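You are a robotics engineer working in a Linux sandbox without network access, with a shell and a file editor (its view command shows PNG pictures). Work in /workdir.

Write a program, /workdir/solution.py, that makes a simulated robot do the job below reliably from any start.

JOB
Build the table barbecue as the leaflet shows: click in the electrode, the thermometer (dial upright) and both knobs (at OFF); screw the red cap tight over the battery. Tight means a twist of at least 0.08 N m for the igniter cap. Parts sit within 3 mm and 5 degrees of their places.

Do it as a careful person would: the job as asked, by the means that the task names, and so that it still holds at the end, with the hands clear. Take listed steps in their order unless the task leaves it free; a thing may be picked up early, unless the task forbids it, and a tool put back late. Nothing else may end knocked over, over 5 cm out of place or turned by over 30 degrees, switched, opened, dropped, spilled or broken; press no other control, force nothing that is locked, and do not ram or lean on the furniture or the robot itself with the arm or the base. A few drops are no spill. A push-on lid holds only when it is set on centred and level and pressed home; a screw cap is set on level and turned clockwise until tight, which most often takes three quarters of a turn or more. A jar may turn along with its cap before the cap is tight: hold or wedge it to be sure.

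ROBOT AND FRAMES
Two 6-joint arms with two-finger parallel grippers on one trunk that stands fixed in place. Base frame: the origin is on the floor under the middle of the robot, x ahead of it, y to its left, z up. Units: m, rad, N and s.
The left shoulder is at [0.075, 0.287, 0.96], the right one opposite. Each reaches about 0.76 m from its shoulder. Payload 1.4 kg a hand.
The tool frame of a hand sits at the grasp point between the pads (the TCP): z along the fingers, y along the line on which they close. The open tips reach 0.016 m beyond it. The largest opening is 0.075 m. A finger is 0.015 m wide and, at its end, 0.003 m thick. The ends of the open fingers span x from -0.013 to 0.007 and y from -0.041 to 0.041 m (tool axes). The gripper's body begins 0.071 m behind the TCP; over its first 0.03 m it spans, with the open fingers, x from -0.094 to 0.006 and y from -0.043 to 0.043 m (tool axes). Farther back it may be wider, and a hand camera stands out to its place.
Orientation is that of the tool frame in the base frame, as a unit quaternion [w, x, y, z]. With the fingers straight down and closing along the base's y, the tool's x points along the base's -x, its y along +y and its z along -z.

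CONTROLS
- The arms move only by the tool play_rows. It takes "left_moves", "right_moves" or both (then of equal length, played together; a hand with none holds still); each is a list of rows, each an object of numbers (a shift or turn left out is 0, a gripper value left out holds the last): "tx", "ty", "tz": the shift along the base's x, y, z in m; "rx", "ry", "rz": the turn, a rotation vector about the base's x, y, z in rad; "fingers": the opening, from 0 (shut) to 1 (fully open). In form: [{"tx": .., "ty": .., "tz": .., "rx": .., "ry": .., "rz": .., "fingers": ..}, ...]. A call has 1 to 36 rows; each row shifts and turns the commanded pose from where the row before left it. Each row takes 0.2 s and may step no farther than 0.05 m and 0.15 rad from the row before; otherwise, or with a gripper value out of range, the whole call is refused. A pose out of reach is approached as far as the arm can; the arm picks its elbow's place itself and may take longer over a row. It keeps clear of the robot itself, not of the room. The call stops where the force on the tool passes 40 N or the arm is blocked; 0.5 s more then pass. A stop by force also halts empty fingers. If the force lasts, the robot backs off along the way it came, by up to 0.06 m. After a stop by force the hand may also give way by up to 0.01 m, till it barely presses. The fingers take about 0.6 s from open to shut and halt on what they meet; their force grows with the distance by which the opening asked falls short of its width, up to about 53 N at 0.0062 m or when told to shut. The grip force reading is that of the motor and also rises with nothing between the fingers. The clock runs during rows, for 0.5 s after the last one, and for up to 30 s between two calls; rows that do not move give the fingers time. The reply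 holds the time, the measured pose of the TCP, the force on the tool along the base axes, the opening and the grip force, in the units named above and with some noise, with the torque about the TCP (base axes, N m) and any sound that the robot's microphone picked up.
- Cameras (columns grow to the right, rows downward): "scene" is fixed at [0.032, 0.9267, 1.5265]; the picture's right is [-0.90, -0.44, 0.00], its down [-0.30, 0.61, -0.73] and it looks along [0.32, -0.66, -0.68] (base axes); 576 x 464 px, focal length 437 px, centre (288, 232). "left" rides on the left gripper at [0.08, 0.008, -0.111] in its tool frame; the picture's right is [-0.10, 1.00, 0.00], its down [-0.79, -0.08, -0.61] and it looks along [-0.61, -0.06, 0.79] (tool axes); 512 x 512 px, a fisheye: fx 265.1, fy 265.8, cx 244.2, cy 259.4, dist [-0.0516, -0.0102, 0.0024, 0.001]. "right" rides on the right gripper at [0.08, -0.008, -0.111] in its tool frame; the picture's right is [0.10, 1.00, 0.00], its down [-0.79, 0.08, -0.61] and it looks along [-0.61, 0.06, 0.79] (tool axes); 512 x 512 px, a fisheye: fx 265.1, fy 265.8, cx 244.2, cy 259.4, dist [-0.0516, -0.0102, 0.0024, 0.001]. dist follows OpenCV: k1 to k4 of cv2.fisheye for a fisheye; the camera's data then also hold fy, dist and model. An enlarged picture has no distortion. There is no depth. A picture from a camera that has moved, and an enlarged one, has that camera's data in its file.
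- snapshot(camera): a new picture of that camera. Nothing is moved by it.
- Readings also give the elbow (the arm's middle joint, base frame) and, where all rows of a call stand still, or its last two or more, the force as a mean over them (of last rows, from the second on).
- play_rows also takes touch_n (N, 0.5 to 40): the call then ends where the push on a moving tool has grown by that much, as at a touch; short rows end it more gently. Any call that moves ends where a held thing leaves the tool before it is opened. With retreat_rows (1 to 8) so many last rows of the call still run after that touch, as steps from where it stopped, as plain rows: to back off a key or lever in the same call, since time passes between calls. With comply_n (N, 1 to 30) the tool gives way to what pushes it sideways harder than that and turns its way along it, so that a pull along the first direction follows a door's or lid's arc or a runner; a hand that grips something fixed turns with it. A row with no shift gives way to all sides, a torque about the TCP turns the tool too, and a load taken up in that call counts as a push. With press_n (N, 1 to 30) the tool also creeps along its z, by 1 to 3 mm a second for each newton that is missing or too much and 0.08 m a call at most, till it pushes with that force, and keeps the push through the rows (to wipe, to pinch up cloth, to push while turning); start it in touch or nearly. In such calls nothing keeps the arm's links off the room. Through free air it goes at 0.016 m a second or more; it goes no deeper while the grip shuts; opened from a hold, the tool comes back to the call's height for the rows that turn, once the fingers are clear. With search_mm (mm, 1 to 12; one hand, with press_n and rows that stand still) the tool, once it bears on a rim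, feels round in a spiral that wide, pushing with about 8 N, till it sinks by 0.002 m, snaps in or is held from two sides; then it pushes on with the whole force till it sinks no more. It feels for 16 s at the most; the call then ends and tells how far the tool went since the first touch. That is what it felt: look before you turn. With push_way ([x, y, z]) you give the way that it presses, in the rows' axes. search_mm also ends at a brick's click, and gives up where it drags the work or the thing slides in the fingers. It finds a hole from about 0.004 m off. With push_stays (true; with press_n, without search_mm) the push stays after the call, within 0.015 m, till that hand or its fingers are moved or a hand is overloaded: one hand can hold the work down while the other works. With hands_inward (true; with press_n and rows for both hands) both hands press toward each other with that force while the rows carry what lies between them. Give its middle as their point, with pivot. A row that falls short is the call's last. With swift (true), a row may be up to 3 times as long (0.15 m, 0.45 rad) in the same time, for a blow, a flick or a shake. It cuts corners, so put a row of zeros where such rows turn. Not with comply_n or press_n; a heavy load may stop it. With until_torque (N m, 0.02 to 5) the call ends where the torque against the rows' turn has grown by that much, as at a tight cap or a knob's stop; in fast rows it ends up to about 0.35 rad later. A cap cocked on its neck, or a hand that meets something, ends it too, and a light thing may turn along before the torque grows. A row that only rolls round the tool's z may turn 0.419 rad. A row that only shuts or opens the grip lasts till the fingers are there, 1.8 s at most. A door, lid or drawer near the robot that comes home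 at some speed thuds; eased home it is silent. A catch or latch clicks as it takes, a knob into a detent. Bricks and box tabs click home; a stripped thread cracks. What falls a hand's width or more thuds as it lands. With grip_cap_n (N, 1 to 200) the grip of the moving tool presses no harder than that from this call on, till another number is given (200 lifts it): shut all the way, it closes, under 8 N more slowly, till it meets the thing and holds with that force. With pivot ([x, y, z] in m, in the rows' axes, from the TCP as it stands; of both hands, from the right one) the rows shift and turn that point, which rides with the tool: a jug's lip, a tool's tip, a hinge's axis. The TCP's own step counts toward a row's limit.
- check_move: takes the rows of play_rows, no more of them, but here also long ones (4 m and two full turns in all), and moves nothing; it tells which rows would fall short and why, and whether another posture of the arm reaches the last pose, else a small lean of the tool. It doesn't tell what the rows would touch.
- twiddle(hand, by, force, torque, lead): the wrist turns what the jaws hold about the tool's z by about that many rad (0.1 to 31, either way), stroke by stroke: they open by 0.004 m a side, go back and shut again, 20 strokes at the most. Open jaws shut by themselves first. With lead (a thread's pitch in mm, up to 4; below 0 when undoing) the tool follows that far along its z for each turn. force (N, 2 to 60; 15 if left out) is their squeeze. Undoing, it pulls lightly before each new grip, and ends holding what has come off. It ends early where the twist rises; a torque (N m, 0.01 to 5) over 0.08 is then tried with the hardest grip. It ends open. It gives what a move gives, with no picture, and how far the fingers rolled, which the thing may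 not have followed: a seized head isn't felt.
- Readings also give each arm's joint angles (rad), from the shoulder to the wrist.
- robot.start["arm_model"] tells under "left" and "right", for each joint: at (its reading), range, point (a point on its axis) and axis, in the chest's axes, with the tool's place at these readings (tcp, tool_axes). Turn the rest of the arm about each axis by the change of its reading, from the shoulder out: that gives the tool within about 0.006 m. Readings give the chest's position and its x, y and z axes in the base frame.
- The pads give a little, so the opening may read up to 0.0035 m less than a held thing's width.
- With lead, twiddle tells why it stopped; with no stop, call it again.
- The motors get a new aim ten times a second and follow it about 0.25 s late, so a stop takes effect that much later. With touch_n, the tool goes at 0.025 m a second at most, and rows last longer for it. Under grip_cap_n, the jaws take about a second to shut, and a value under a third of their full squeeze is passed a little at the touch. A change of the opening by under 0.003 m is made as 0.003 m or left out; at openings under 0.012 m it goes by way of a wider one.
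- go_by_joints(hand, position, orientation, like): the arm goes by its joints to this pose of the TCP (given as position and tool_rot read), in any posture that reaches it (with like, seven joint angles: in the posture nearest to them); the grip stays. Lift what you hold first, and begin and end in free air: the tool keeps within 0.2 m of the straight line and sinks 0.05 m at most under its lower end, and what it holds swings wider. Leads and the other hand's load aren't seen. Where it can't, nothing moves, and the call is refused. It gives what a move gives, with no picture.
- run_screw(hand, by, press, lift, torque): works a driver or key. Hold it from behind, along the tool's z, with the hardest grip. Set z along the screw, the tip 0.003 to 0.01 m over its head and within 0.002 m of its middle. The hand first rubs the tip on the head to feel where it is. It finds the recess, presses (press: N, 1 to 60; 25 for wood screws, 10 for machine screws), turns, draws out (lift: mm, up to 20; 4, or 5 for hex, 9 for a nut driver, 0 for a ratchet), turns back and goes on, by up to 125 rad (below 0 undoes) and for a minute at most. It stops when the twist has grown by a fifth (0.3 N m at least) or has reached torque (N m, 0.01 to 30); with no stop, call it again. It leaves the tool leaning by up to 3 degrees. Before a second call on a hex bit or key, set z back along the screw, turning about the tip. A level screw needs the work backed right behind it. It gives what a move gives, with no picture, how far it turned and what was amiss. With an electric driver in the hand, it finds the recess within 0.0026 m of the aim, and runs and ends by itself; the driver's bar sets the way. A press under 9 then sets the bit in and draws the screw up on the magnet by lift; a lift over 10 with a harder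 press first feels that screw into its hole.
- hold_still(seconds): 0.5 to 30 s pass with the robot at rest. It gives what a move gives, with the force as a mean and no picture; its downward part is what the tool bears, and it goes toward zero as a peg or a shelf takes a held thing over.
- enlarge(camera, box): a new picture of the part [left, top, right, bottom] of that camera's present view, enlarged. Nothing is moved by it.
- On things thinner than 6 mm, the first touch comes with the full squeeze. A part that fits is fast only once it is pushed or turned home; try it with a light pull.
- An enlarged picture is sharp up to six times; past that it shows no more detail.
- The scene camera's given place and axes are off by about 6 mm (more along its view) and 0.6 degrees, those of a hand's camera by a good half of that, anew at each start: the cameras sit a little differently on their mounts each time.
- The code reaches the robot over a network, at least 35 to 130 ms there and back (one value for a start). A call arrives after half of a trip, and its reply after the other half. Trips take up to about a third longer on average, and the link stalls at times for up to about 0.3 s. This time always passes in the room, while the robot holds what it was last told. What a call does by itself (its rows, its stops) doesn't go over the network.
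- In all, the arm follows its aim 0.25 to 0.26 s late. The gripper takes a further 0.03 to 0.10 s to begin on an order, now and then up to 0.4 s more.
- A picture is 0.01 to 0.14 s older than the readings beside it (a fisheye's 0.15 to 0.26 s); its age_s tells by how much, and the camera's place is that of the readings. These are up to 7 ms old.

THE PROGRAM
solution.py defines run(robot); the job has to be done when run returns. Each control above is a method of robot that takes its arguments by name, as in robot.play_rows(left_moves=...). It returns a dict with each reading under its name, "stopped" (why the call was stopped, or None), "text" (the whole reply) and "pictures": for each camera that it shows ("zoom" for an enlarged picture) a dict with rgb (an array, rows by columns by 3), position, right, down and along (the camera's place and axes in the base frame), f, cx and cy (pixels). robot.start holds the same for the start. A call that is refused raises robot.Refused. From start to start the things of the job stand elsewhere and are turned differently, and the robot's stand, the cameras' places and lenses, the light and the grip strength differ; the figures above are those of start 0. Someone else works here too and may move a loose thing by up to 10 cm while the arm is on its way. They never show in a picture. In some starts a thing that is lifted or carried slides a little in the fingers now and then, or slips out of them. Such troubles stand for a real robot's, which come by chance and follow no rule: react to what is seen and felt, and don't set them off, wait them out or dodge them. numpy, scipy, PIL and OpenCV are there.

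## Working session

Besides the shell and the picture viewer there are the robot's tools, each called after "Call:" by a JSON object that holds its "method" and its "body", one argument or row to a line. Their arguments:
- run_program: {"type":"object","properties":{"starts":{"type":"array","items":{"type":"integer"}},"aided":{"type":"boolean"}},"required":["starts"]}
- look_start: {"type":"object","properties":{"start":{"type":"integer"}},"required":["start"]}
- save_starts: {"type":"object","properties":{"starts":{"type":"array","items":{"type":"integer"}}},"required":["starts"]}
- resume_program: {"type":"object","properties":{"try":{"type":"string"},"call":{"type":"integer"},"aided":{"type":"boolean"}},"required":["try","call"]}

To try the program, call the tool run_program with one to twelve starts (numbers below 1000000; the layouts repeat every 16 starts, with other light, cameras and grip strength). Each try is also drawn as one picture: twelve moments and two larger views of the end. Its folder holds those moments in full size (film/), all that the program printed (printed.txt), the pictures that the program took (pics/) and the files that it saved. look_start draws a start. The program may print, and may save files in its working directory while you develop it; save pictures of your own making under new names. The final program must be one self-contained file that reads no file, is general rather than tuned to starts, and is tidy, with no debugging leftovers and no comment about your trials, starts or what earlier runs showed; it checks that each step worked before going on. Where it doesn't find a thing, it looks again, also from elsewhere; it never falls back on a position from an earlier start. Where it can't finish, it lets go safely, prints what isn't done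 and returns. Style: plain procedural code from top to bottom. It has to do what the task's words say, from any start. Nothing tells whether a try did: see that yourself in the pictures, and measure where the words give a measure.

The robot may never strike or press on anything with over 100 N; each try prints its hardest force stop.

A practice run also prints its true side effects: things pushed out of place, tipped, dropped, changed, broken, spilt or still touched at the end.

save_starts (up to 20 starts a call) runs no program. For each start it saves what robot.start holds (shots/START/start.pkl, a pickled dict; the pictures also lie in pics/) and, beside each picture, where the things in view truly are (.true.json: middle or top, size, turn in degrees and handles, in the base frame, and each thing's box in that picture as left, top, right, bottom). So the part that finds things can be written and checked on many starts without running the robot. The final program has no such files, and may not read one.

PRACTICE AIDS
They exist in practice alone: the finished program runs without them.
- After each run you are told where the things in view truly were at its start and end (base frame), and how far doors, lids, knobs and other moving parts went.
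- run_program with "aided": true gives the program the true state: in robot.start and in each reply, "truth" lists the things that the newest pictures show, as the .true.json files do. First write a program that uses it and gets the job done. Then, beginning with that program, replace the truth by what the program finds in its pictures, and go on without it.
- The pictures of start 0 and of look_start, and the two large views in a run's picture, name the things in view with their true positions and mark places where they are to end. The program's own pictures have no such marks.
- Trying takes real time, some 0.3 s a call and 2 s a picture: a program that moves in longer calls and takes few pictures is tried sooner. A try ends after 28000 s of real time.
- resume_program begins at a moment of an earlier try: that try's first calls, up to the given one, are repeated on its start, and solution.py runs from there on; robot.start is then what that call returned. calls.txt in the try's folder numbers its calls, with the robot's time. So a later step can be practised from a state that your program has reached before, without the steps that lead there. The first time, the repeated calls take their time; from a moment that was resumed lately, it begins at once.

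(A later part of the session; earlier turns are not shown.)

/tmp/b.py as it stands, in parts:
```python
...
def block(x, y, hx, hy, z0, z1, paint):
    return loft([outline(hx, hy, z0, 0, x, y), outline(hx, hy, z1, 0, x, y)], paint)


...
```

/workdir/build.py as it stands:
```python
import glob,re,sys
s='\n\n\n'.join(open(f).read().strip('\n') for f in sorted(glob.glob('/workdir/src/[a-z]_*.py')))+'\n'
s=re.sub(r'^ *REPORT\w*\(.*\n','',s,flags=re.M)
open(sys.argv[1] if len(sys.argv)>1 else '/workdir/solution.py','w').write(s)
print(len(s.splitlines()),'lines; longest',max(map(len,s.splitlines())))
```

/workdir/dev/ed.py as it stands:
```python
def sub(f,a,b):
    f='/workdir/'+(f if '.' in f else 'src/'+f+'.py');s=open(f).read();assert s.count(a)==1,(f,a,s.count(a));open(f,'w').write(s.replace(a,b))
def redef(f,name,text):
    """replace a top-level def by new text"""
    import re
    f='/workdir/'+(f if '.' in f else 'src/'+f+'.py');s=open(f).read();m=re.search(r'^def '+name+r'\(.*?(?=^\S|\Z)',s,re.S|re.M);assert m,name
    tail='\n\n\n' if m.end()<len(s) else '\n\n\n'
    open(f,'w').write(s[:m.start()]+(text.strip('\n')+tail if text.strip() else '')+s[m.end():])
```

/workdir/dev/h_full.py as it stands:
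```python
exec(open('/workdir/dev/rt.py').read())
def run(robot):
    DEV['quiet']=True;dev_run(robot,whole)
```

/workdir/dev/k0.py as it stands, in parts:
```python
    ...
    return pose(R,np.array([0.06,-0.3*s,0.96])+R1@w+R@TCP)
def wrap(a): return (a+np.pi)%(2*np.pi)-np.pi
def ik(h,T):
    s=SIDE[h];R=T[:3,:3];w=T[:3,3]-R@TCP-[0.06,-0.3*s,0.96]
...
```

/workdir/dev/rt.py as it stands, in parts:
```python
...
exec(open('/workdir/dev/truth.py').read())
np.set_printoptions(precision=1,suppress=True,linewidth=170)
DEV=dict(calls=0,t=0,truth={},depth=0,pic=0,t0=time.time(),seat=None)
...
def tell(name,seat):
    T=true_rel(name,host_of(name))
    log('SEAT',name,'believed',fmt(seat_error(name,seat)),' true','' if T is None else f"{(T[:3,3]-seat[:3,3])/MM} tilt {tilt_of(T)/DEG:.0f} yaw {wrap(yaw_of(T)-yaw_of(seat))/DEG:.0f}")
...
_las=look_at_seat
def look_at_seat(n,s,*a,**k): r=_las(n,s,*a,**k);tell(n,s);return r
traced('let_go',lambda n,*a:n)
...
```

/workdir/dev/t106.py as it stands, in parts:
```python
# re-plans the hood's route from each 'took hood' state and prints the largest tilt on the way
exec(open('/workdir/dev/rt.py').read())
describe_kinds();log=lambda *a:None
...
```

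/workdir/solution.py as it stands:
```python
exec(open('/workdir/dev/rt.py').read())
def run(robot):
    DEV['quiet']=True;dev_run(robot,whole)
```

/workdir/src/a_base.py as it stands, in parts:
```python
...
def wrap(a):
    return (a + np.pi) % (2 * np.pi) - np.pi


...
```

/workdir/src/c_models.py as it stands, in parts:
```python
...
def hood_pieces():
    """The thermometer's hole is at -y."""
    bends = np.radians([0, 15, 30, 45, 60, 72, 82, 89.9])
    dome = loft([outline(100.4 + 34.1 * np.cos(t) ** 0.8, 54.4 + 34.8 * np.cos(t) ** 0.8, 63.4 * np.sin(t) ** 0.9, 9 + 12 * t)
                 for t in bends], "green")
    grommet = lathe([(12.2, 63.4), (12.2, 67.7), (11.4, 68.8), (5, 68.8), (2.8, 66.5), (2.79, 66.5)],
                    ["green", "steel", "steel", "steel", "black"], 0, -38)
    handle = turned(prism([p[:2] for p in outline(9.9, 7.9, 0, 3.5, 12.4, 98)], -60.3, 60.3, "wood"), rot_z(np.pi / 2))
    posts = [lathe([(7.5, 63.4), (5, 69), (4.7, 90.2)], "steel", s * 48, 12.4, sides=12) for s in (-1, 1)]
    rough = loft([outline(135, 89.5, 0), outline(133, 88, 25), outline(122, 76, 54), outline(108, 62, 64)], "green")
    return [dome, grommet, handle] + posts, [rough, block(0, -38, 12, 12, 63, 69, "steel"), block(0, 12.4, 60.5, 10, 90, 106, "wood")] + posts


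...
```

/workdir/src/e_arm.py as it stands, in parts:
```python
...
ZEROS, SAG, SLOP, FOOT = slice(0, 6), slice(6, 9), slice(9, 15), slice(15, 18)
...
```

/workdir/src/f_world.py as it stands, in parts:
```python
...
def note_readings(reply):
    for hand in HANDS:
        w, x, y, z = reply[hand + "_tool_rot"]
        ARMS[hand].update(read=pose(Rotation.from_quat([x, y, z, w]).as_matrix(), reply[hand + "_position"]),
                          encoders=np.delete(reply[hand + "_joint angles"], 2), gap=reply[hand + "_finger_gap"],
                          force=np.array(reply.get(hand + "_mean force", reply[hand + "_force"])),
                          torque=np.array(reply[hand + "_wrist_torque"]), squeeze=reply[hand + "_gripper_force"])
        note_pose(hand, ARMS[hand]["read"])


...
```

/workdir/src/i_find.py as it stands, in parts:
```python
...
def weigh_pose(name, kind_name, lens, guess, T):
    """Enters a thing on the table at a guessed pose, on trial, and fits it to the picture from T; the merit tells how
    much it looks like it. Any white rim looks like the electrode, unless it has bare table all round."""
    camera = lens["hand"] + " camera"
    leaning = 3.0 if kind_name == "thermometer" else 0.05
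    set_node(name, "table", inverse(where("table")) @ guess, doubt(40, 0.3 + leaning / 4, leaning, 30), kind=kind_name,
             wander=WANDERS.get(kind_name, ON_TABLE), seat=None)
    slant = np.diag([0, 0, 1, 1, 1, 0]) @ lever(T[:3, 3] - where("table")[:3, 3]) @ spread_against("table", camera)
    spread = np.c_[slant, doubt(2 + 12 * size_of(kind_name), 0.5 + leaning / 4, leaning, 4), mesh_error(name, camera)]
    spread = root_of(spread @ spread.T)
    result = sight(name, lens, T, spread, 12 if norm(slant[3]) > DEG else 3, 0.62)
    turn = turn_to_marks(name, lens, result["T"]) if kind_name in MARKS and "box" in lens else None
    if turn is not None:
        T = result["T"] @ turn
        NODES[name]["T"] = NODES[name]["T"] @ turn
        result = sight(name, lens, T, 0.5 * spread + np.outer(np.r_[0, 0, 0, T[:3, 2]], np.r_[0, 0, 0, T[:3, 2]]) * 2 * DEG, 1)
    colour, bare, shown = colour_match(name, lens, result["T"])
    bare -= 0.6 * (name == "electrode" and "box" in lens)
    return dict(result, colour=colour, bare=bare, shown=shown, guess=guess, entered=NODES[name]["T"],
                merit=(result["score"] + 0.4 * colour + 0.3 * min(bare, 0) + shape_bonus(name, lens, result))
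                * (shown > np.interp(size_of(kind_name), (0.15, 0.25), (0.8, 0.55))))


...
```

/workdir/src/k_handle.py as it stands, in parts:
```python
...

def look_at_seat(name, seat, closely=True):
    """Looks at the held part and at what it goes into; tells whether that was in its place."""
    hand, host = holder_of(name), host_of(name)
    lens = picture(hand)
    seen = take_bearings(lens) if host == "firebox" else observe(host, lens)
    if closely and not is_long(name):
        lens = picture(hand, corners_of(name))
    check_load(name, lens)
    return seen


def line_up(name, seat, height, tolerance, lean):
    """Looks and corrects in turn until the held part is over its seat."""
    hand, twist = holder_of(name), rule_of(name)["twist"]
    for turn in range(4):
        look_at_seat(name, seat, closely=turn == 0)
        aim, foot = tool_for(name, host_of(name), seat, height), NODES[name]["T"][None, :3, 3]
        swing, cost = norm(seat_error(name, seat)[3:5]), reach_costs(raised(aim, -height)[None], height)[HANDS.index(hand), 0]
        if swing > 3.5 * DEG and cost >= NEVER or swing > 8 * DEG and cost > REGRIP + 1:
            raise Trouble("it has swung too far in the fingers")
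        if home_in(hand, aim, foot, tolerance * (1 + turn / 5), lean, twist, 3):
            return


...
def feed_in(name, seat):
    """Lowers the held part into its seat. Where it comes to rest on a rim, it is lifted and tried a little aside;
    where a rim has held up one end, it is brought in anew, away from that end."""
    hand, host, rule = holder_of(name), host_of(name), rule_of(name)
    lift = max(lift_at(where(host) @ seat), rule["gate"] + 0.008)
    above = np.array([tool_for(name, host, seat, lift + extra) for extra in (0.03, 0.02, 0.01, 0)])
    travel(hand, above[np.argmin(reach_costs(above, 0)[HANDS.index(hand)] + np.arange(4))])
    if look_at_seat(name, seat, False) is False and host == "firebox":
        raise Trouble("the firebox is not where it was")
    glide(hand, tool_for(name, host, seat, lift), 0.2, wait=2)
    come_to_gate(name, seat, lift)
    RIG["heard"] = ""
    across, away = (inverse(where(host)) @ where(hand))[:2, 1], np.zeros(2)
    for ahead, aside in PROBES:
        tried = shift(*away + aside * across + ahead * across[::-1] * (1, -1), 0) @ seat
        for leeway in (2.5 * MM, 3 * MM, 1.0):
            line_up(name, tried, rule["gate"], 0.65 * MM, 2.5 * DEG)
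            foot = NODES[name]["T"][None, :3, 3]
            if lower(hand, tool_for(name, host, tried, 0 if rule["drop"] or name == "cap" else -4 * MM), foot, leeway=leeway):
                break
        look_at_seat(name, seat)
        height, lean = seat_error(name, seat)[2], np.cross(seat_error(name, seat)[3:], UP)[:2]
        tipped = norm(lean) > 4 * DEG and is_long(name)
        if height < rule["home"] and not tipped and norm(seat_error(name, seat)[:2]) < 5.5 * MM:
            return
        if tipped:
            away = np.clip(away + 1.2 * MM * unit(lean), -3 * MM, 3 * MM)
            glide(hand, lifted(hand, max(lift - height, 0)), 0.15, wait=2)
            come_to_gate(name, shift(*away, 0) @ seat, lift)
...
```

```bash
cd /workdir && cat src/l_turn.py src/m_job.py
```

```text
# ---------------------------------------------------------------- turning what stands in its seat

THREAD = 2 * MM
TIGHT = 0.13


def orbit(name, tool, angles):
    """The poses of a tool when it has gone round the upright axis of a thing by these angles."""
    point = where(name)[:3, 3]
    return np.array([shift(*point) @ spin(a) @ shift(*-point) @ tool for a in angles])


def free_turn(name, hand, tool, wanted):
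    """How much of a turn round the thing the arm has room for, starting from this pose."""
    angles = np.linspace(0, wanted, 2 + int(abs(wanted) / 0.05))
    tools = orbit(name, tool, angles)
    q = joints_for(hand, tools)
    dots = hand_at(ARMS[hand]["gap"] + 0.004)["shell"]["dots"]
    reach = np.minimum(arm_room(hand, q) / 0.07, arm_room(hand, joints_for(hand, raised(tools, 0.035))) / 0.03)
    room = np.minimum(reach, clearance(carry(tools, dots), obstacles(name)) / 0.002)
    fine = (room >= min(room[0], 1)) & (clearance(forearm_points(hand, np.nan_to_num(q)), room_bodies()) > 0.01)
    return angles[max(np.argmin(np.r_[fine, False]) - 1, 0)]


def go_round(name, hand, angle, sink=0.0, pace=0.7):
    shares = np.linspace(0, 1, 2 + int(abs(angle) / 0.03))
    tools = orbit(name, where(hand), angle * shares)
    tools[:, 2, 3] -= sink * shares
    if drive(hand, joints_for(hand, tools), pace, 2):
        raise Trouble("the hand was stopped while it turned")


def reach_back(name, hand, grip, angle):
    """Opens, goes back round the thing and lines up on it again; grip is the tool's pose in the thing's frame."""
    set_fingers(hand, NODES[name]["width"] + 0.012)
    go_round(name, hand, free_turn(name, hand, where(hand), angle))
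    for _ in range(2):
        observe(host_of(name), picture(hand))
        aim = where(name) @ grip
        aim = orbit(name, aim, [yaw_of(where(hand) @ inverse(aim))])[0]
        if home_in(hand, aim, inverse(grip)[None, :3, 3], MM, 2 * DEG, 9 * DEG, 3):
            break


def screw_tight(name, seat):
    """Turns the cap clockwise, stroke by stroke, till it resists with more than the twist that the leaflet asks for."""
    hand, arm = holder_of(name), ARMS[holder_of(name)]
    grip = pose(pointing(0), (0, 0, 0.024))
    set_node(name, "firebox", raised(seat, 0.003), doubt(0.3, 1, 0.5, 0), wander=doubt(0.3, 1, 0.5, 0))
    readings = []
    for stroke in range(36):
        room = -free_turn(name, hand, where(hand), -2.1 if stroke else -1.05)
        steps = int(np.ceil(room / 0.45))
        for step in range(steps):
            go_round(name, hand, -room / steps, THREAD * room / steps / (2 * np.pi))
            readings.append(arm["torque"][2])
            if len(readings) > 6 and np.median(readings[-3:]) > np.percentile(readings, 30) + TIGHT:
                return
        reach_back(name, hand, grip, 2.1)
        set_fingers(hand, 0, 30)
        if abs(arm["gap"] - NODES[name]["width"]) > 4 * MM:
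            raise Trouble("the fingers missed it")
    raise Trouble("it does not get tight")


def turn_wanted(name, seat):
    """How far a round part has to be turned; the cap always goes on clockwise."""
    return -2.0 if name == "cap" else -yaw_of(inverse(where(host_of(name)) @ seat) @ where(name))


def plan_turn(name, seat):
    """The grip on a round part in its seat from which it can be turned farthest the way it has to go."""
    facts, wanted = kind_of(name), turn_wanted(name, seat)
    standing = spin(yaw_of(inverse(where(host_of(name)) @ seat) @ where(name)))
    costs = seat_stop(name, seat @ standing, facts["tools"], facts["widths"], obstacles(name))["costs"]
    steps = np.arange(2 + int(abs(wanted) / (2 * np.pi) * ROUND))
    worst = np.maximum.accumulate([np.roll(costs, -k if wanted > 0 else k, 2) for k in steps])
    short = steps[-1] - steps
    total = (worst + (facts["costs"] + facts["shunned"])[..., None]).T + 0.5 * short + REGRIP * (short > 0) + 30 * (steps == 0)
    start, way, side, _ = np.unravel_index(total.argmin(), total.shape)
    return dict(hand=HANDS[side], tool=spin(2 * np.pi * start / ROUND) @ facts["tools"][way], point=facts["points"][way],
                width=facts["widths"][way], way=way, cost=total.min())


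def set_upright(name, seat):
    """Turns a knob or the thermometer in its seat as far as this grip allows, and tells whether its marks came right."""
    hand = holder_of(name)
    for turn in range(7):
        if not find_marks(name, hand):
            raise Trouble("its marks are not to be seen")
        wanted = turn_wanted(name, seat)
        room = free_turn(name, hand, where(hand), wanted)
        if abs(wanted) >= 1.5 * DEG and abs(room) >= min(0.5 * abs(wanted), 0.1):
            go_round(name, hand, room)
        elif tilt_of(where(name)) > 3 * DEG and turn < 4:
            square_up(name, seat)
        else:
            break
    return abs(turn_wanted(name, seat)) < 2.5 * DEG


# ---------------------------------------------------------------- the job

ATTEMPTS = 7
LAID = ("cup", "burner", "tent", "grate", "hood")
STARTED = ("cap", "thermometer")
IN_SEAT = doubt(0.7, 0.4, 0.5, 0.6)


def seat_miss(name, seat):
    """How far a part is from its seat, as a share of the 3 mm and 5 degrees that are allowed."""
    facts, T = kind_of(name), inverse(where(host_of(name))) @ where(name)
    middle = (facts["shell"]["low"] + facts["shell"]["high"]) / 2 * UP
    turned_by = min(norm(step_to(S, T)[3:]) for S in alike(facts, seat))
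    return max(norm(carry(T, middle) - carry(seat, middle)) / (3 * MM),
               (tilt_of(T) if facts["turns"] == ROUND else turned_by) / (5 * DEG))


def check_layer(kind_name, hand, newest=None):
    """Looks at the seated parts of a kind; one that does not sit right has to be done again. Tells whether all showed.

    Too little of the battery stands out of its well to measure it finely."""
    lens, shown = picture(hand), True
    take_bearings(lens)
    for name in things(kind_name):
        if NODES[name]["seat"] is None:
            continue
        if name != newest and share_in_view(name, lens) < 0.4:
            shown = False
            continue
        seen = observe(name, lens, tries=10)
        if (name == newest or not seen) and look_closely(name, hand):
            seen = True
        if not seen and observe(name, lens, 2, 12, 0.33 if kind_name == "grate" else 0.42) is False:
            lose(name, True)
        elif seat_miss(name, NODES[name]["seat"]) > (3 if name == "battery" else 1):
            NODES[name]["seat"] = None
    return shown


def check_seated(name, hand):
    """Looks at a part that was let go at its seat, and at its fellows."""
    kind_name = NODES[name]["kind"]
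    if not check_layer(kind_name, hand, name) and all(kind != kind_name for kind, _ in open_seats()):
        travel(hand, view_of(hand, middle_of("firebox")))
        check_layer(kind_name, hand)
    if name not in things() or NODES[name]["seat"] is None:
        raise Trouble("it does not sit right")


def make_fast(name, seat, release):
    """Turns and presses home the held part, which stands in its seat, and lets go; tells whether it is done.

    A knob that has clicked is not turned any more, as its valve would go along. The cap and the thermometer are left
    standing where one grip is not enough or something goes wrong."""
    hand, host = holder_of(name), host_of(name)
    try:
        turnable = name == "thermometer" or NODES[name]["kind"] == "knob" and "snap" not in RIG["heard"]
        done = not turnable or set_upright(name, seat)
        if done and rule_of(name)["press"]:
            press_home(name, seat)
        if name == "cap":
            screw_tight(name, release)
    except Trouble:
        if name in STARTED and name in things():
            let_go(name, hand, host, 7 * MM)
        raise
    let_go(name, hand, host, 7 * MM)
    if done and name == "thermometer" and find_marks(name, hand):
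        done = abs(turn_wanted(name, seat)) < 4 * DEG
    if done:
        rest = min(alike(kind_of(name), seat), key=lambda T: norm(step_to(T, seat if name in STARTED else release)[3:]))
        set_node(name, host, rest, IN_SEAT, wander=3 * SEATED, seat=seat)
        RIG["daring"] = 0.0
    if rule_of(name)["press"] or name == "cap":
        look_at(name, hand)
    else:
        check_seated(name, hand)
    return done


def started(name, seat):
    """Whether a part that is not to be pulled out again stands in its seat already."""
    if name not in STARTED or NODES[name]["parent"] != host_of(name):
        return False
    error = seat_error(name, seat)
    return norm(error[:2]) < 4 * MM and error[2] < 17 * MM and tilt_of(where(name)) < 12 * DEG


def pick_up(name, seat):
    """Takes a loose part, or pushes it aside or rights it first; returns the plan if it holds the part now."""
    plan = plan_move(name, seat)
    direct = plan["cramped"] if plan["cost"] < NEVER else NEVER
    fetch = plan_fetch(name) if name in FALLEN or direct >= NEVER else dict(cost=NEVER)
    best = min(direct, fetch["cost"] + 4)
    if best > 3.5 + 8 * (name in FALLEN) and NODES[name]["parent"] == "table" and middle_of(name)[2] < table_height() + 0.03:
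        push = plan_push(name)
        if push["cost"] < min(best - 2 * kind_of(name)["pushes"], NEVER) - 1.5:
            return push_aside(name, push)
    if best >= NEVER:
        point = middle_of(name)
        if not dare() or name in FALLEN or not scan_from(HANDS[int(point[1] < -0.03)], point, CHANCE.uniform(-0.6, 0.6)):
            lose(name)
        raise Trouble("there is no way to hold it")
    if best < direct:
        if take(name, fetch):
            set_down(name, *plan_rest(name))
        return None
    if not plan["seated"] and plan["host"] == "table":
        scan_from(plan["hand"], (where("table") @ plan["pose"])[:3, 3], 0.0)
        if LOST or name not in things():
            return None
    RIG["grip"] = plan
    if not take(name, plan):
        return None
    if plan["seated"] and NODES[name]["kind"] in MARKS:
        find_marks(name, plan["hand"])
        return plan_move(name, seat)
    return plan


def fit_part(name, seat):
    """Brings one part to its seat, by way of a push or a new grip where that is needed, unless it has to be sought."""
    for _ in range(9):
        if LOST or name not in things():
            return
        if started(name, seat):
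            RIG["grip"] = plan = plan_turn(name, seat)
            if plan["cost"] >= NEVER:
                raise Trouble("there is no way to turn it")
            if grasp(name, plan) and make_fast(name, seat, seat):
                return
            continue
        plan = plan_move(name, seat) if holder_of(name) else pick_up(name, seat)
        if not plan:
            continue
        if plan["cost"] >= NEVER:
            set_down(name, *plan_rest(name))
        elif plan["seated"]:
            feed_in(name, plan["pose"])
            if make_fast(name, seat, plan["pose"]):
                return
        else:
            set_down(name, plan["host"], plan["pose"])
    raise Trouble("no grip brings it to its seat")


def choose_part(kind_name, seat):
    """The part for a seat: one that is under way already, or else the handiest."""
    def loose():
        return [name for name in things(kind_name) if NODES[name]["seat"] is None]

    if LOST or not loose() or not things("firebox"):
        search(["firebox"] + names_of(kind_name) * (not loose()))
    if not loose() or not things("firebox"):
        raise Trouble("it is not to be found")
    names = [name for name in loose() if NODES[name]["parent"] != "table" or name in FALLEN] or loose()
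    return names[0] if len(names) == 1 else min(names, key=lambda name: plan_move(name, seat)["cost"])


def recover(kind_name, attempt):
    """After a mishap the grip that was tried is shunned, and the robot backs off and takes its bearings anew."""
    plan = RIG.pop("grip", None)
    if plan:
        facts = KINDS[kind_name]
        near = np.array([norm(step_to(T, facts["tools"][plan["way"]]) * (9, 9, 9, 1, 1, 1)) < 0.15 for T in facts["tools"]])
        facts["shunned"][HANDS.index(plan["hand"]), near] += 1.0
    hand = busy_hand()
    back_off(hand)
    if not LOST and things("firebox") and load_of(hand) != "hood":
        scan_from(hand, middle_of("firebox"), 0.3 * attempt * (-1) ** attempt)
        laid = [NODES[name]["kind"] for kind in LAID for name in things(kind) if NODES[name]["seat"] is not None]
        if laid and laid[-1] != "hood":
            check_layer(laid[-1], hand)
    if load_of(hand) and (attempt % 2 or NODES[load_of(hand)]["astray"]):
        set_down(load_of(hand), *plan_rest(load_of(hand)))


def open_seats():
    """The seats that are still empty, in the leaflet's order; of those for one kind, the far ones come first."""
    ahead = where("firebox")[0, :3] if "firebox" in NODES else np.zeros(3)
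    return [(kind_name, seat) for kind_name, rule in SEATS.items()
            for seat in sorted(rule["seats"], key=lambda seat: -round(ahead[0]) * seat[0, 3])
            if not any(np.array_equal(NODES[name]["seat"], seat) for name in things(kind_name))]


def assemble():
    """Fills seat after seat; a mishap is followed by a new attempt, till one kind of part has had too many."""
    mishaps = dict.fromkeys(SEATS, 0)
    for _ in range(80):
        if not open_seats():
            return
        kind_name, seat = open_seats()[0]
        try:
            fit_part(choose_part(kind_name, seat), seat)
            RIG.pop("grip", None)
        except Exception as trouble:
            print(f"{kind_name}: {trouble}")
            try:
                recover(kind_name, mishaps[kind_name])
            except Exception as further:
                print(f"{kind_name}: {further}")
            mishaps[kind_name] += 1
            if mishaps[kind_name] >= ATTEMPTS + len(SEATS[kind_name]["seats"]):
                return


def clear_hands():
    for hand in (busy_hand(), other(busy_hand())):
        for step in (back_off, lambda hand: load_of(hand) and set_down(load_of(hand), *plan_rest(load_of(hand))),
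                     lambda hand: travel(hand, PARKED[hand], False)):
            try:
                step(hand)
            except Exception as trouble:
                print(f"{hand} hand: {trouble}")


def run(robot):
    RIG["robot"] = robot
    describe_kinds()
    begin_belief(robot.start)
    for hand in HANDS:
        find_own_fingers(hand, dict(ARMS[hand]["lens"], hand=hand))
    try:
        find_stand()
        survey((0, 0.5, -0.5), set(missing()) - {"rack"})
        RIG["surveyed"] = True
        assemble()
    except Exception as trouble:
        print(trouble)
    clear_hands()
    undone = [kind_name for kind_name, _ in open_seats()]
    print("Not done: " + ", ".join(undone) if undone else "The barbecue is built.")
```

```bash
cd /workdir && grep -n '"squeeze"\]' src/*.py; grep -n "ZEROS\|SLOP\|FOOT" src/*.py | head -20; cat dev/ed.py
```

```text
src/k_handle.py:103:    set_fingers(hand, 0, kind_of(name)["squeeze"])
src/e_arm.py:7:ZEROS, SAG, SLOP, FOOT = slice(0, 6), slice(6, 9), slice(9, 15), slice(15, 18)
src/e_arm.py:26:    return np.array([0.06, -0.3 * SIDE[hand], 0.96]) + ARMS[hand]["errors"][FOOT]
src/f_world.py:48:    q = joints_for(hand, shift(*arm["errors"][FOOT]) @ read)
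src/f_world.py:53:    play = arm["places"][SLOP]
src/f_world.py:54:    arm["errors"][SLOP] *= kept
src/f_world.py:108:        J[:3, arm["places"][FOOT]] = np.eye(3)
src/f_world.py:194:        A[np.ix_(arm["places"][FOOT], arm["places"][ZEROS])] = -motion[:3]
src/g_motion.py:64:    strain = joints_for(hand, np.array([shift(*arm["errors"][FOOT]) @ forward(hand, q) for q in path])) - path
src/g_motion.py:292:    foot, swing, upper, lower = ARMS[hand]["errors"][FOOT], SIDE[hand] * q[..., 0], q[..., 1], q[..., 1] + q[..., 2]
src/g_motion.py:296:    return np.fmin(joint_room(q - ARMS[hand]["errors"][ZEROS]), spare / 0.07)
src/h_sight.py:144:    kept, places = BELIEF["cov"].copy(), ARMS[hand]["places"][ZEROS]
def sub(f,a,b):
    f='/workdir/'+(f if '.' in f else 'src/'+f+'.py');s=open(f).read();assert s.count(a)==1,(f,a,s.count(a));open(f,'w').write(s.replace(a,b))
def redef(f,name,text):
    """replace a top-level def by new text"""
    import re
    f='/workdir/'+(f if '.' in f else 'src/'+f+'.py');s=open(f).read();m=re.search(r'^def '+name+r'\(.*?(?=^\S|\Z)',s,re.S|re.M);assert m,name
    tail='\n\n\n' if m.end()<len(s) else '\n\n\n'
    open(f,'w').write(s[:m.start()]+(text.strip('\n')+tail if text.strip() else '')+s[m.end():])
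```

```bash
cd /workdir && cat > /tmp/e.py <<'EOF'
exec(open('/workdir/dev/ed.py').read())
redef('a_base','wrap','')
sub('dev/rt.py',"np.set_printoptions(precision=1","def wrap(a): return (a+np.pi)%(2*np.pi)-np.pi\nnp.set_printoptions(precision=1")
sub('e_arm',"ZEROS, SAG, SLOP, FOOT = slice(0, 6), slice(6, 9), slice(9, 15), slice(15, 18)","ZEROS, SLOP, FOOT = slice(0, 6), slice(9, 15), slice(15, 18)")
sub('k_handle',"def look_at_seat(name, seat, closely=True):","def look_at_seat(name, closely=True):")
sub('k_handle',"look_at_seat(name, seat, closely=turn == 0)","look_at_seat(name, closely=turn == 0)")
sub('k_handle',"look_at_seat(name, seat, False)","look_at_seat(name, False)")
s=open('/workdir/src/k_handle.py').read().replace("look_at_seat(name, seat)","look_at_seat(name)");open('/workdir/src/k_handle.py','w').write(s)
sub('dev/rt.py',"def look_at_seat(n,s,*a,**k): r=_las(n,s,*a,**k);tell(n,s);return r","""def look_at_seat(n,*a,**k): r=_las(n,*a,**k);tell(n,DEV['seat']);return r
for _n in('feed_in','make_fast'):
    def _w(n,s,*a,_f=globals()[_n]): DEV['seat']=s;return _f(n,s,*a)
    globals()[_n]=_w""")
sub('l_turn',"for step in range(steps):","for _ in range(steps):")
sub('c_models',"""    return [dome, grommet, handle] + posts, [rough, block(0, -38, 12, 12, 63, 69, "steel"), block(0, 12.4, 60.5, 10, 90, 106, "wood")] + posts""",
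"""    blocks = [block(0, -38, 12, 12, 63, 69, "steel"), block(0, 12.4, 60.5, 10, 90, 106, "wood")]
    return [dome, grommet, handle] + posts, [rough] + blocks + posts""")
sub('i_find',"Enters a thing on the table at a guessed pose, on trial, and fits it to the picture from T; the merit tells how","Enters a thing on the table at a guessed pose, for the moment, and fits it to the picture from T; the merit tells how")
sub('f_world',"""torque=np.array(reply[hand + "_wrist_torque"]), squeeze=reply[hand + "_gripper_force"])""","""torque=np.array(reply[hand + "_wrist_torque"]))""")
EOF
python /tmp/e.py && grep -n "^def wrap\|^def yaw_of" src/a_base.py; sed -n 84,96p src/a_base.py; sed -n 15,40p src/e_arm.py; sed -n 40,125p src/f_world.py; python build.py /tmp/built.py; awk 'length>130' /tmp/built.py | wc -l
```

```text
92:def yaw_of(T):
def norm(v):
    return np.linalg.norm(v, axis=-1)


def unit(v):
    return v / (norm(v)[..., None] + 1e-12)


def yaw_of(T):
    return np.arctan2(T[1, 0] - T[0, 1], T[0, 0] + T[1, 1])


def tilt_of(T):
FOREARM_DOTS = MM * np.array([(x, y, z) for a, b in itertools.pairwise(np.array(FOREARM_OUTLINE))
                              for x, z in np.linspace(a, b, 1 + int(norm(a - b) / 22), False) for y in (-35, 0, 35)])
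MOTOR_DOTS = np.vstack([(-x, 0, WRIST) + 0.033 * unit(np.array(list(itertools.product((-1, 0, 1), repeat=3)), float))[::2]
                        for x in (0.03, 0.055)])


def other(hand):
    return HANDS[hand == "left"]


def arm_base(hand):
    return np.array([0.06, -0.3 * SIDE[hand], 0.96]) + ARMS[hand]["errors"][FOOT]


def arm_chain(hand, q):
    """A point on each joint's axis, the axes and the tool's pose."""
    s = SIDE[hand]
    R1 = rot_z(s * q[0])
    R4 = R1 @ rot_y(q[1] + q[2] + q[3])
    R5 = R4 @ rot_x(s * q[4])
    R = R5 @ rot_y(q[5]) @ [[1, 0, 0], [0, 0, s], [0, -s, 0]]
    points = np.cumsum([arm_base(hand), R1[:, 0] * SHOULDER, (R1 @ rot_y(q[1]))[:, 2] * UPPER_ARM,
                        R1 @ rot_y(q[1] + q[2]) @ FOREARM, R4[:, 2] * WRIST, np.zeros(3)], 0)
    axes = np.array([s * UP, R1[:, 1], R1[:, 1], R1[:, 1], s * R4[:, 0], R5[:, 1]])
    return points, axes, pose(R, points[5] + R @ WRIST_TO_TCP)

    BELIEF["cov"][np.ix_(places, places)] += spread @ spread.T


def note_pose(hand, read):
    """Enters the tool's pose as the motors tell it; what was learnt of the play in the joints fades as they move.

    A link trails its motor by the backlash, and gives a little to the torque on it."""
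    arm = ARMS[hand]
    q = joints_for(hand, shift(*arm["errors"][FOOT]) @ read)
    if np.isnan(q).any():
        q = arm["encoders"]
    moved = abs(q - arm.get("q", q))
    kept = np.exp(-moved.max() / 0.25 - moved / 0.08)
    play = arm["places"][SLOP]
    arm["errors"][SLOP] *= kept
    BELIEF["cov"][play] *= kept[:, None]
    BELIEF["cov"][:, play] *= kept
    BELIEF["cov"][play, play] += PLAY ** 2 * (1 - kept ** 2)
    arm["flank"] = np.clip(arm["flank"] + (q - arm.get("q", q)) / (0.1 * DEG), -1, 1)
    arm["twists"] = np.r_[arm["force"], arm["torque"]] @ joint_motion(hand, q, read[:3, 3])
    arm.update(q=q, lag=GIVE * arm["twists"] - BACKLASH * arm["flank"])


def note_readings(reply):
    for hand in HANDS:
        w, x, y, z = reply[hand + "_tool_rot"]
        ARMS[hand].update(read=pose(Rotation.from_quat([x, y, z, w]).as_matrix(), reply[hand + "_position"]),
                          encoders=np.delete(reply[hand + "_joint angles"], 2), gap=reply[hand + "_finger_gap"],
                          force=np.array(reply.get(hand + "_mean force", reply[hand + "_force"])),
                          torque=np.array(reply[hand + "_wrist_torque"]))
        note_pose(hand, ARMS[hand]["read"])


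def joint_errors(hand, q):
    """True less read joint angles at this posture, and their dependence on the arm's places in the filter."""
    points, axes, T = arm_chain(hand, q)
    weights = np.array([points[2], points[3], carry(T, [-0.04, 0, -0.13])])
    levers = np.cross(weights[None] - points[1:4, None], -UP) @ axes[1]
    sag = (levers * np.triu(np.ones((3, 3)))) @ [12, 10, 10] - [5, 4, 0]
    share = np.hstack([np.eye(6), np.eye(6)[:, 1:4] * sag, np.eye(6), np.zeros((6, 3))])
    return share @ ARMS[hand]["errors"] + ARMS[hand]["lag"], share


def true_joints(hand):
    return ARMS[hand]["q"] + joint_errors(hand, ARMS[hand]["q"])[0]


def lever(offset):
    """Carries a step over to a point that lies this far off."""
    L = np.eye(6)
    L[:3, 3:] = -skew(offset)
    return L


def both(R):
    return np.kron(np.eye(2), R)


def trace(name):
    """A node's pose in the base frame, and how it steps with each place of the filter."""
    J = np.zeros((6, len(BELIEF["cov"])))
    if name is None:
        return np.eye(4), J
    if name in ARMS:
        arm = ARMS[name]
        error, share = joint_errors(name, arm["q"])
        T = forward(name, arm["q"] + error)
        J[:, arm["places"]] = joint_motion(name, arm["q"] + error, T[:3, 3]) @ share
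        J[:3, arm["places"][FOOT]] = np.eye(3)
        return T, J
    node = NODES[name]
    P, J = trace(node["parent"])
    T = P @ node["T"]
    J = lever(T[:3, 3] - P[:3, 3]) @ J
    J[:, node["places"]] += both(P[:3, :3])
    return T, J


def where(name):
    if name in NODES:
        return where(NODES[name]["parent"]) @ NODES[name]["T"]
    return np.eye(4) if name is None else forward(name, true_joints(name))


def relative(name, base):
    """The pose of a node in the base frame, and how it steps against another node."""
3084 lines; longest 132
4
```

```bash
cd /workdir && cp dev/h_full.py solution.py && OMP_NUM_THREADS=1 timeout 200 python dev/fake.py 2 2>&1 | tail -5
```

```text
2  ele:l.r.l. cup:l. bur:r.l. bur:r.l. ten:l. ten:Pl. ten:r.l. gra:l. gra:l. kno:l. kno:r.l. bat:l. cap:l. hoo:l. the:r.l.l.. [] robot 897s real 39
```

Call:
{"method": "run_program", "body": {
  "starts": [130,131,132,128,129,133],
  "aided": true
}}

```text
start 130: the program ran to its end; ended at 2142 s after 1425 calls; force stops 0; side effects: none; picture: runs/064_start130/film.png
truly, at the start (base frame, m): barbecue firebox middle [0.506, 0.25, 0.799], turned -89.0 degrees; foil grease cup middle [0.368, 0.037, 0.751], turned -109.0 degrees; burner tube middle [0.564, -0.103, 0.751], turned -78.0 degrees; burner tube middle [0.664, -0.204, 0.751], turned 100.0 degrees; flame tent middle [0.588, 0.062, 0.751], turned -97.0 degrees; flame tent middle [0.562, -0.021, 0.751], turned -90.0 degrees; flame tent middle [0.749, -0.113, 0.751], turned -100.0 degrees; half grate middle [0.401, 0.635, 0.747], turned -86.0 degrees; half grate middle [0.405, 0.482, 0.747], turned -90.0 degrees; igniter battery middle [0.309, -0.209, 0.765], turned -51.0 degrees; barbecue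 hood middle [0.595, 0.563, 0.793], turned -90.0 degrees; spark electrode middle [0.472, 0.079, 0.746], turned 39.0 degrees; burner knob middle [0.36, -0.089, 0.752], turned 151.0 degrees; burner knob middle [0.367, -0.208, 0.752], turned -19.0 degrees; igniter cap middle [0.326, -0.154, 0.752], turned -179.0 degrees; hood thermometer middle [0.433, -0.032, 0.758], turned -31.0 degrees
truly, at the end (base frame, m): barbecue firebox middle [0.506, 0.25, 0.799], turned -89.0 degrees; barbecue hood middle [0.538, 0.251, 0.901], turned -89.0 degrees; burner knob middle [0.413, 0.328, 0.847], turned -88.0 degrees; burner knob middle [0.416, 0.168, 0.847], turned -89.0 degrees; igniter cap middle [0.415, 0.248, 0.847], turned 46.0 degrees; hood thermometer middle [0.5, 0.25, 0.912], turned -88.0 degrees; parts block middle [0.453, -0.148, 0.754], turned -91.0 degrees
truly, parts that move: wall cupboard light button slides from 0 (shut) to 2 (open) mm: -0 at the start, -0 to -0 on the way, -0 at the end
hood: it slipped out
The barbecue is built.

start 131: the program ran to its end; ended at 2014 s after 1383 calls; force stops 0; side effects: none; picture: runs/064_start131/film.png
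truly, at the start (base frame, m): barbecue firebox middle [0.529, 0.202, 0.799], turned -89.0 degrees; foil grease cup middle [0.343, 0.078, 0.751], turned 11.0 degrees; burner tube middle [0.441, -0.034, 0.751], turned -2.0 degrees; burner tube middle [0.67, -0.231, 0.751], turned 73.0 degrees; flame tent middle [0.606, 0.017, 0.751], turned -88.0 degrees; flame tent middle [0.607, -0.058, 0.751], turned -85.0 degrees; flame tent middle [0.616, -0.144, 0.751], turned -82.0 degrees; half grate middle [0.431, 0.599, 0.747], turned -174.0 degrees; half grate middle [0.387, 0.426, 0.747], turned -90.0 degrees; igniter battery middle [0.375, -0.003, 0.765], turned -64.0 degrees; barbecue hood middle [0.665, 0.551, 0.793], turned -178.0 degrees; spark electrode middle [0.498, 0.028, 0.746], turned -156.0 degrees; burner knob middle [0.363, -0.128, 0.752], turned -72.0 degrees; burner knob middle [0.376, -0.227, 0.752], turned 101.0 degrees; igniter cap middle [0.546, -0.21, 0.752], turned 86.0 degrees; hood thermometer middle [0.428, -0.147, 0.763], turned 93.0 degrees
truly, at the end (base frame, m): barbecue firebox middle [0.529, 0.203, 0.799], turned -89.0 degrees; barbecue hood middle [0.561, 0.203, 0.901], turned -89.0 degrees; burner knob middle [0.437, 0.281, 0.847], turned -88.0 degrees; burner knob middle [0.439, 0.121, 0.847], turned -88.0 degrees; igniter cap middle [0.438, 0.201, 0.847], turned 1.0 degrees; hood thermometer middle [0.523, 0.203, 0.912], turned -88.0 degrees; parts block middle [0.464, -0.18, 0.754], turned -79.0 degrees
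truly, parts that move: wall cupboard light button slides from 0 (shut) to 2 (open) mm: -0 at the start, -0 to -0 on the way, -0 at the end
The barbecue is built.

start 132: the program ran to its end; ended at 2244 s after 1384 calls; force stops 0; side effects: none; picture: runs/064_start132/film.png
truly, at the start (base frame, m): barbecue firebox middle [0.51, 0.221, 0.799], turned 3.0 degrees; foil grease cup middle [0.358, 0.039, 0.751], turned -85.0 degrees; burner tube middle [0.574, -0.21, 0.751], turned -92.0 degrees; burner tube middle [0.64, -0.262, 0.751], turned 94.0 degrees; flame tent middle [0.564, 0.039, 0.751], turned -100.0 degrees; flame tent middle [0.613, -0.061, 0.751], turned -99.0 degrees; flame tent middle [0.603, -0.144, 0.751], turned -86.0 degrees; half grate middle [0.401, 0.6, 0.747], turned -91.0 degrees; half grate middle [0.394, 0.43, 0.747], turned -92.0 degrees; igniter battery middle [0.376, -0.08, 0.765], turned -99.0 degrees; barbecue hood middle [0.595, 0.513, 0.793], turned -90.0 degrees; spark electrode middle [0.388, -0.037, 0.746], turned -65.0 degrees; burner knob middle [0.32, -0.076, 0.752], turned -126.0 degrees; burner knob middle [0.362, -0.171, 0.752], turned -132.0 degrees; igniter cap middle [0.381, -0.251, 0.752], turned 160.0 degrees; hood thermometer middle [0.46, -0.148, 0.764], turned -92.0 degrees
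truly, at the end (base frame, m): barbecue firebox middle [0.429, 0.201, 0.799], turned 3.0 degrees; barbecue hood middle [0.427, 0.231, 0.901], turned 4.0 degrees; burner knob middle [0.514, 0.114, 0.847], turned 3.0 degrees; burner knob middle [0.354, 0.104, 0.847], turned 3.0 degrees; igniter cap middle [0.434, 0.109, 0.847], turned 165.0 degrees; hood thermometer middle [0.43, 0.193, 0.912], turned 4.0 degrees; parts block middle [0.459, -0.178, 0.754], turned -93.0 degrees
electrode: it has shifted in the fingers
electrode: it lies the other way round
tent: it slipped out
The barbecue is built.

start 128: the program ran to its end; ended at 1930 s after 1314 calls; force stops 0; side effects: none; picture: runs/064_start128/film.png
truly, at the start (base frame, m): barbecue firebox middle [0.48, 0.206, 0.799], turned -94.0 degrees; foil grease cup middle [0.301, 0.087, 0.751], turned 5.0 degrees; burner tube middle [0.53, -0.197, 0.751], turned -92.0 degrees; burner tube middle [0.567, -0.254, 0.751], turned 107.0 degrees; flame tent middle [0.5, 0.009, 0.751], turned -85.0 degrees; flame tent middle [0.536, -0.068, 0.751], turned -87.0 degrees; flame tent middle [0.54, -0.139, 0.751], turned -90.0 degrees; half grate middle [0.363, 0.603, 0.747], turned -91.0 degrees; half grate middle [0.363, 0.453, 0.747], turned -90.0 degrees; igniter battery middle [0.724, -0.151, 0.765], turned -59.0 degrees; barbecue hood middle [0.61, 0.551, 0.793], turned -173.0 degrees; spark electrode middle [0.283, -0.042, 0.746], turned 0.0 degrees; burner knob middle [0.296, -0.149, 0.752], turned 119.0 degrees; burner knob middle [0.34, -0.254, 0.752], turned -6.0 degrees; igniter cap middle [0.275, -0.263, 0.752], turned 27.0 degrees; hood thermometer middle [0.361, -0.165,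 0.76], turned -97.0 degrees
truly, at the end (base frame, m): barbecue firebox middle [0.48, 0.206, 0.799], turned -94.0 degrees; barbecue hood middle [0.512, 0.204, 0.901], turned -94.0 degrees; burner knob middle [0.394, 0.291, 0.847], turned -94.0 degrees; burner knob middle [0.384, 0.132, 0.847], turned -94.0 degrees; igniter cap middle [0.389, 0.211, 0.847], turned -60.0 degrees; hood thermometer middle [0.475, 0.207, 0.912], turned -93.0 degrees; parts block middle [0.408, -0.202, 0.754], turned -98.0 degrees
The barbecue is built.

start 129: the program ran to its end; ended at 2323 s after 1548 calls; force stops 0; side effects: none; picture: runs/064_start129/film.png
truly, at the start (base frame, m): barbecue firebox middle [0.518, 0.252, 0.799], turned -90.0 degrees; foil grease cup middle [0.35, 0.306, 0.751], turned -2.0 degrees; burner tube middle [0.662, -0.166, 0.751], turned -89.0 degrees; burner tube middle [0.608, -0.218, 0.751], turned -92.0 degrees; flame tent middle [0.605, 0.061, 0.751], turned -90.0 degrees; flame tent middle [0.59, -0.013, 0.751], turned -90.0 degrees; flame tent middle [0.681, -0.086, 0.751], turned -98.0 degrees; half grate middle [0.389, 0.636, 0.747], turned 86.0 degrees; half grate middle [0.402, 0.477, 0.747], turned -93.0 degrees; igniter battery middle [0.361, 0.118, 0.765], turned 11.0 degrees; barbecue hood middle [0.67, 0.606, 0.793], turned -165.0 degrees; spark electrode middle [0.49, 0.082, 0.746], turned 27.0 degrees; burner knob middle [0.4, 0.067, 0.752], turned -44.0 degrees; burner knob middle [0.334, 0.051, 0.752], turned 163.0 degrees; igniter cap middle [0.38, -0.214, 0.752], turned 77.0 degrees; hood thermometer middle [0.439, 0.018, 0.758], turned -106.0 degrees
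truly, at the end (base frame, m): barbecue firebox middle [0.518, 0.252, 0.799], turned -90.0 degrees; barbecue hood middle [0.55, 0.251, 0.901], turned -90.0 degrees; burner knob middle [0.426, 0.173, 0.847], turned -90.0 degrees; burner knob middle [0.427, 0.333, 0.847], turned -90.0 degrees; igniter cap middle [0.426, 0.253, 0.847], turned -12.0 degrees; hood thermometer middle [0.512, 0.252, 0.912], turned -91.0 degrees; parts block middle [0.4, -0.098, 0.754], turned -110.0 degrees
The barbecue is built.

start 133: the program ran to its end; ended at 2000 s after 1387 calls; force stops 0; side effects: none; picture: runs/064_start133/film.png
truly, at the start (base frame, m): barbecue firebox middle [0.493, 0.094, 0.799], turned -88.0 degrees; foil grease cup middle [0.301, 0.067, 0.751], turned 155.0 degrees; burner tube middle [0.566, -0.318, 0.751], turned -98.0 degrees; burner tube middle [0.645, -0.372, 0.751], turned -91.0 degrees; flame tent middle [0.54, -0.087, 0.751], turned -90.0 degrees; flame tent middle [0.548, -0.172, 0.751], turned -89.0 degrees; flame tent middle [0.556, -0.246, 0.751], turned -95.0 degrees; half grate middle [0.342, 0.495, 0.747], turned -88.0 degrees; half grate middle [0.345, 0.321, 0.747], turned -92.0 degrees; igniter battery middle [0.434, -0.345, 0.765], turned 37.0 degrees; barbecue hood middle [0.542, 0.394, 0.793], turned -89.0 degrees; spark electrode middle [0.442, -0.155, 0.746], turned -27.0 degrees; burner knob middle [0.29, -0.109, 0.752], turned -105.0 degrees; burner knob middle [0.357, -0.144, 0.752], turned 24.0 degrees; igniter cap middle [0.284, -0.045, 0.752], turned 129.0 degrees; hood thermometer middle [0.399, -0.237, 0.764], turned -90.0 degrees
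truly, at the end (base frame, m): barbecue firebox middle [0.493, 0.094, 0.799], turned -88.0 degrees; barbecue hood middle [0.523, 0.095, 0.901], turned -88.0 degrees; burner knob middle [0.398, 0.171, 0.847], turned -88.0 degrees; burner knob middle [0.404, 0.011, 0.847], turned -88.0 degrees; igniter cap middle [0.401, 0.091, 0.847], turned 170.0 degrees; hood thermometer middle [0.485, 0.094, 0.912], turned -87.0 degrees; parts block middle [0.398, -0.265, 0.754], turned -89.0 degrees
truly, parts that move: wall cupboard light button slides from 0 (shut) to 2 (open) mm: -0 at the start, -0 to -0 on the way, -0 at the end
cup: it slipped out
  r = _umath_linalg.det(a, signature=signature)
thermometer: SVD did not converge
CRASH ~~^^^^^^^^^^^^^^^^^^^^^^^^
    raise LinAlgError("SVD did not converge")
numpy.linalg.LinAlgError: SVD did not converge

The barbecue is built.
```

```bash
cd /workdir && python dev/audit.py 064 && grep -n -A25 "CRASH" runs/064_start133/log.txt | head -60
```

```text
64_start128 box moved 0; ele 1.2 cup 0.8 bur 1.0 bur 1.6 ten 1.6 ten 1.2 ten 1.0 gra 1.0 gra 1.1 kno 1.8 kno 0.7 bat 0.5 cap 1.4 hoo 1.6 the 1.4
64_start129 box moved 0; ele 1.3 cup 2.0 bur 1.5 bur 1.1 ten 1.1 ten 1.1 ten 0.5 gra 1.9 gra 1.2 kno 1.2 kno 1.9 bat 1.1 cap 1.1 hoo 1.8 the 1.4
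64_start130 box moved 0; ele 1.4 cup 1.7 bur 1.1 bur 1.1 ten 0.7 ten 0.5 ten 1.2 gra 0.8 gra 1.6 kno 1.3 kno 1.1 bat 0.8 cap 0.6 hoo 1.6 the 1.1
64_start131 box moved 1; ele 1.4 cup 1.8 bur 1.4 bur 1.1 ten 0.7 ten 0.5 ten 1.0 gra 1.7 gra 0.9 kno 0.7 kno 1.1 bat 0.6 cap 0.6 hoo 1.6 the 1.2
64_start132 box moved 83; ele 1.5 cup 2.9 !![-2.4 -1.4  0.5] t0 y1 @1377 bur 1.2 bur 1.2 ten 2.0 ten 1.4 ten 1.4 gra 0.7 gra 0.6 kno 2.5 kno 1.0 bat 0.4 cap 0.7 hoo 0.6 the 1.1
64_start133 box moved 0; ele 1.4 cup 0.8 bur 1.0 bur 1.6 ten 1.1 ten 1.6 ten 2.0 gra 1.4 gra 0.6 kno 1.8 kno 1.4 bat 1.0 cap 0.6 hoo 0.5 the 1.1
1848:1304  1873 CRASH Traceback (most recent call last):
1849-  File "/workdir/src/m_job.py", line 194, in assemble
1850-    fit_part(choose_part(kind_name, seat), seat)
1851-    ~~~~~~~~^^^^^^^^^^^^^^^^^^^^^^^^^^^^^^^^^^^^
1852-  File "/workdir/src/m_job.py", line 140, in fit_part
1853-    if make_fast(name, seat, plan["pose"]):
1854-       ~~~~~~~~~^^^^^^^^^^^^^^^^^^^^^^^^^^
1855-  File "<string>", line 117, in _w
1856-  File "<string>", line 35, in w
1857-  File "/workdir/src/m_job.py", line 58, in make_fast
1858-    done = not turnable or set_upright(name, seat)
1859-                           ~~~~~~~~~~~^^^^^^^^^^^^
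1860-  File "<string>", line 35, in w
1861-  File "/workdir/src/l_turn.py", line 94, in set_upright
1862-    go_round(name, hand, room)
1863-    ~~~~~~~~^^^^^^^^^^^^^^^^^^
1864-  File "/workdir/src/l_turn.py", line 29, in go_round
1865-    if drive(hand, joints_for(hand, tools), pace, 2):
1866-       ~~~~~^^^^^^^^^^^^^^^^^^^^^^^^^^^^^^^^^^^^^^^^
1867-  File "/workdir/src/g_motion.py", line 72, in drive
1868-    if k == len(path) - 1 or share(last, k + 1) > 1:
1869-                             ~~~~~^^^^^^^^^^^^^
1870-  File "/workdir/src/g_motion.py", line 67, in share
1871-    return max(row_share(step_to(commands[a], commands[b])) / pace,
1872-                         ~~~~~~~^^^^^^^^^^^^^^^^^^^^^^^^^^
1873-  File "/workdir/src/a_base.py", line 77, in step_to
```

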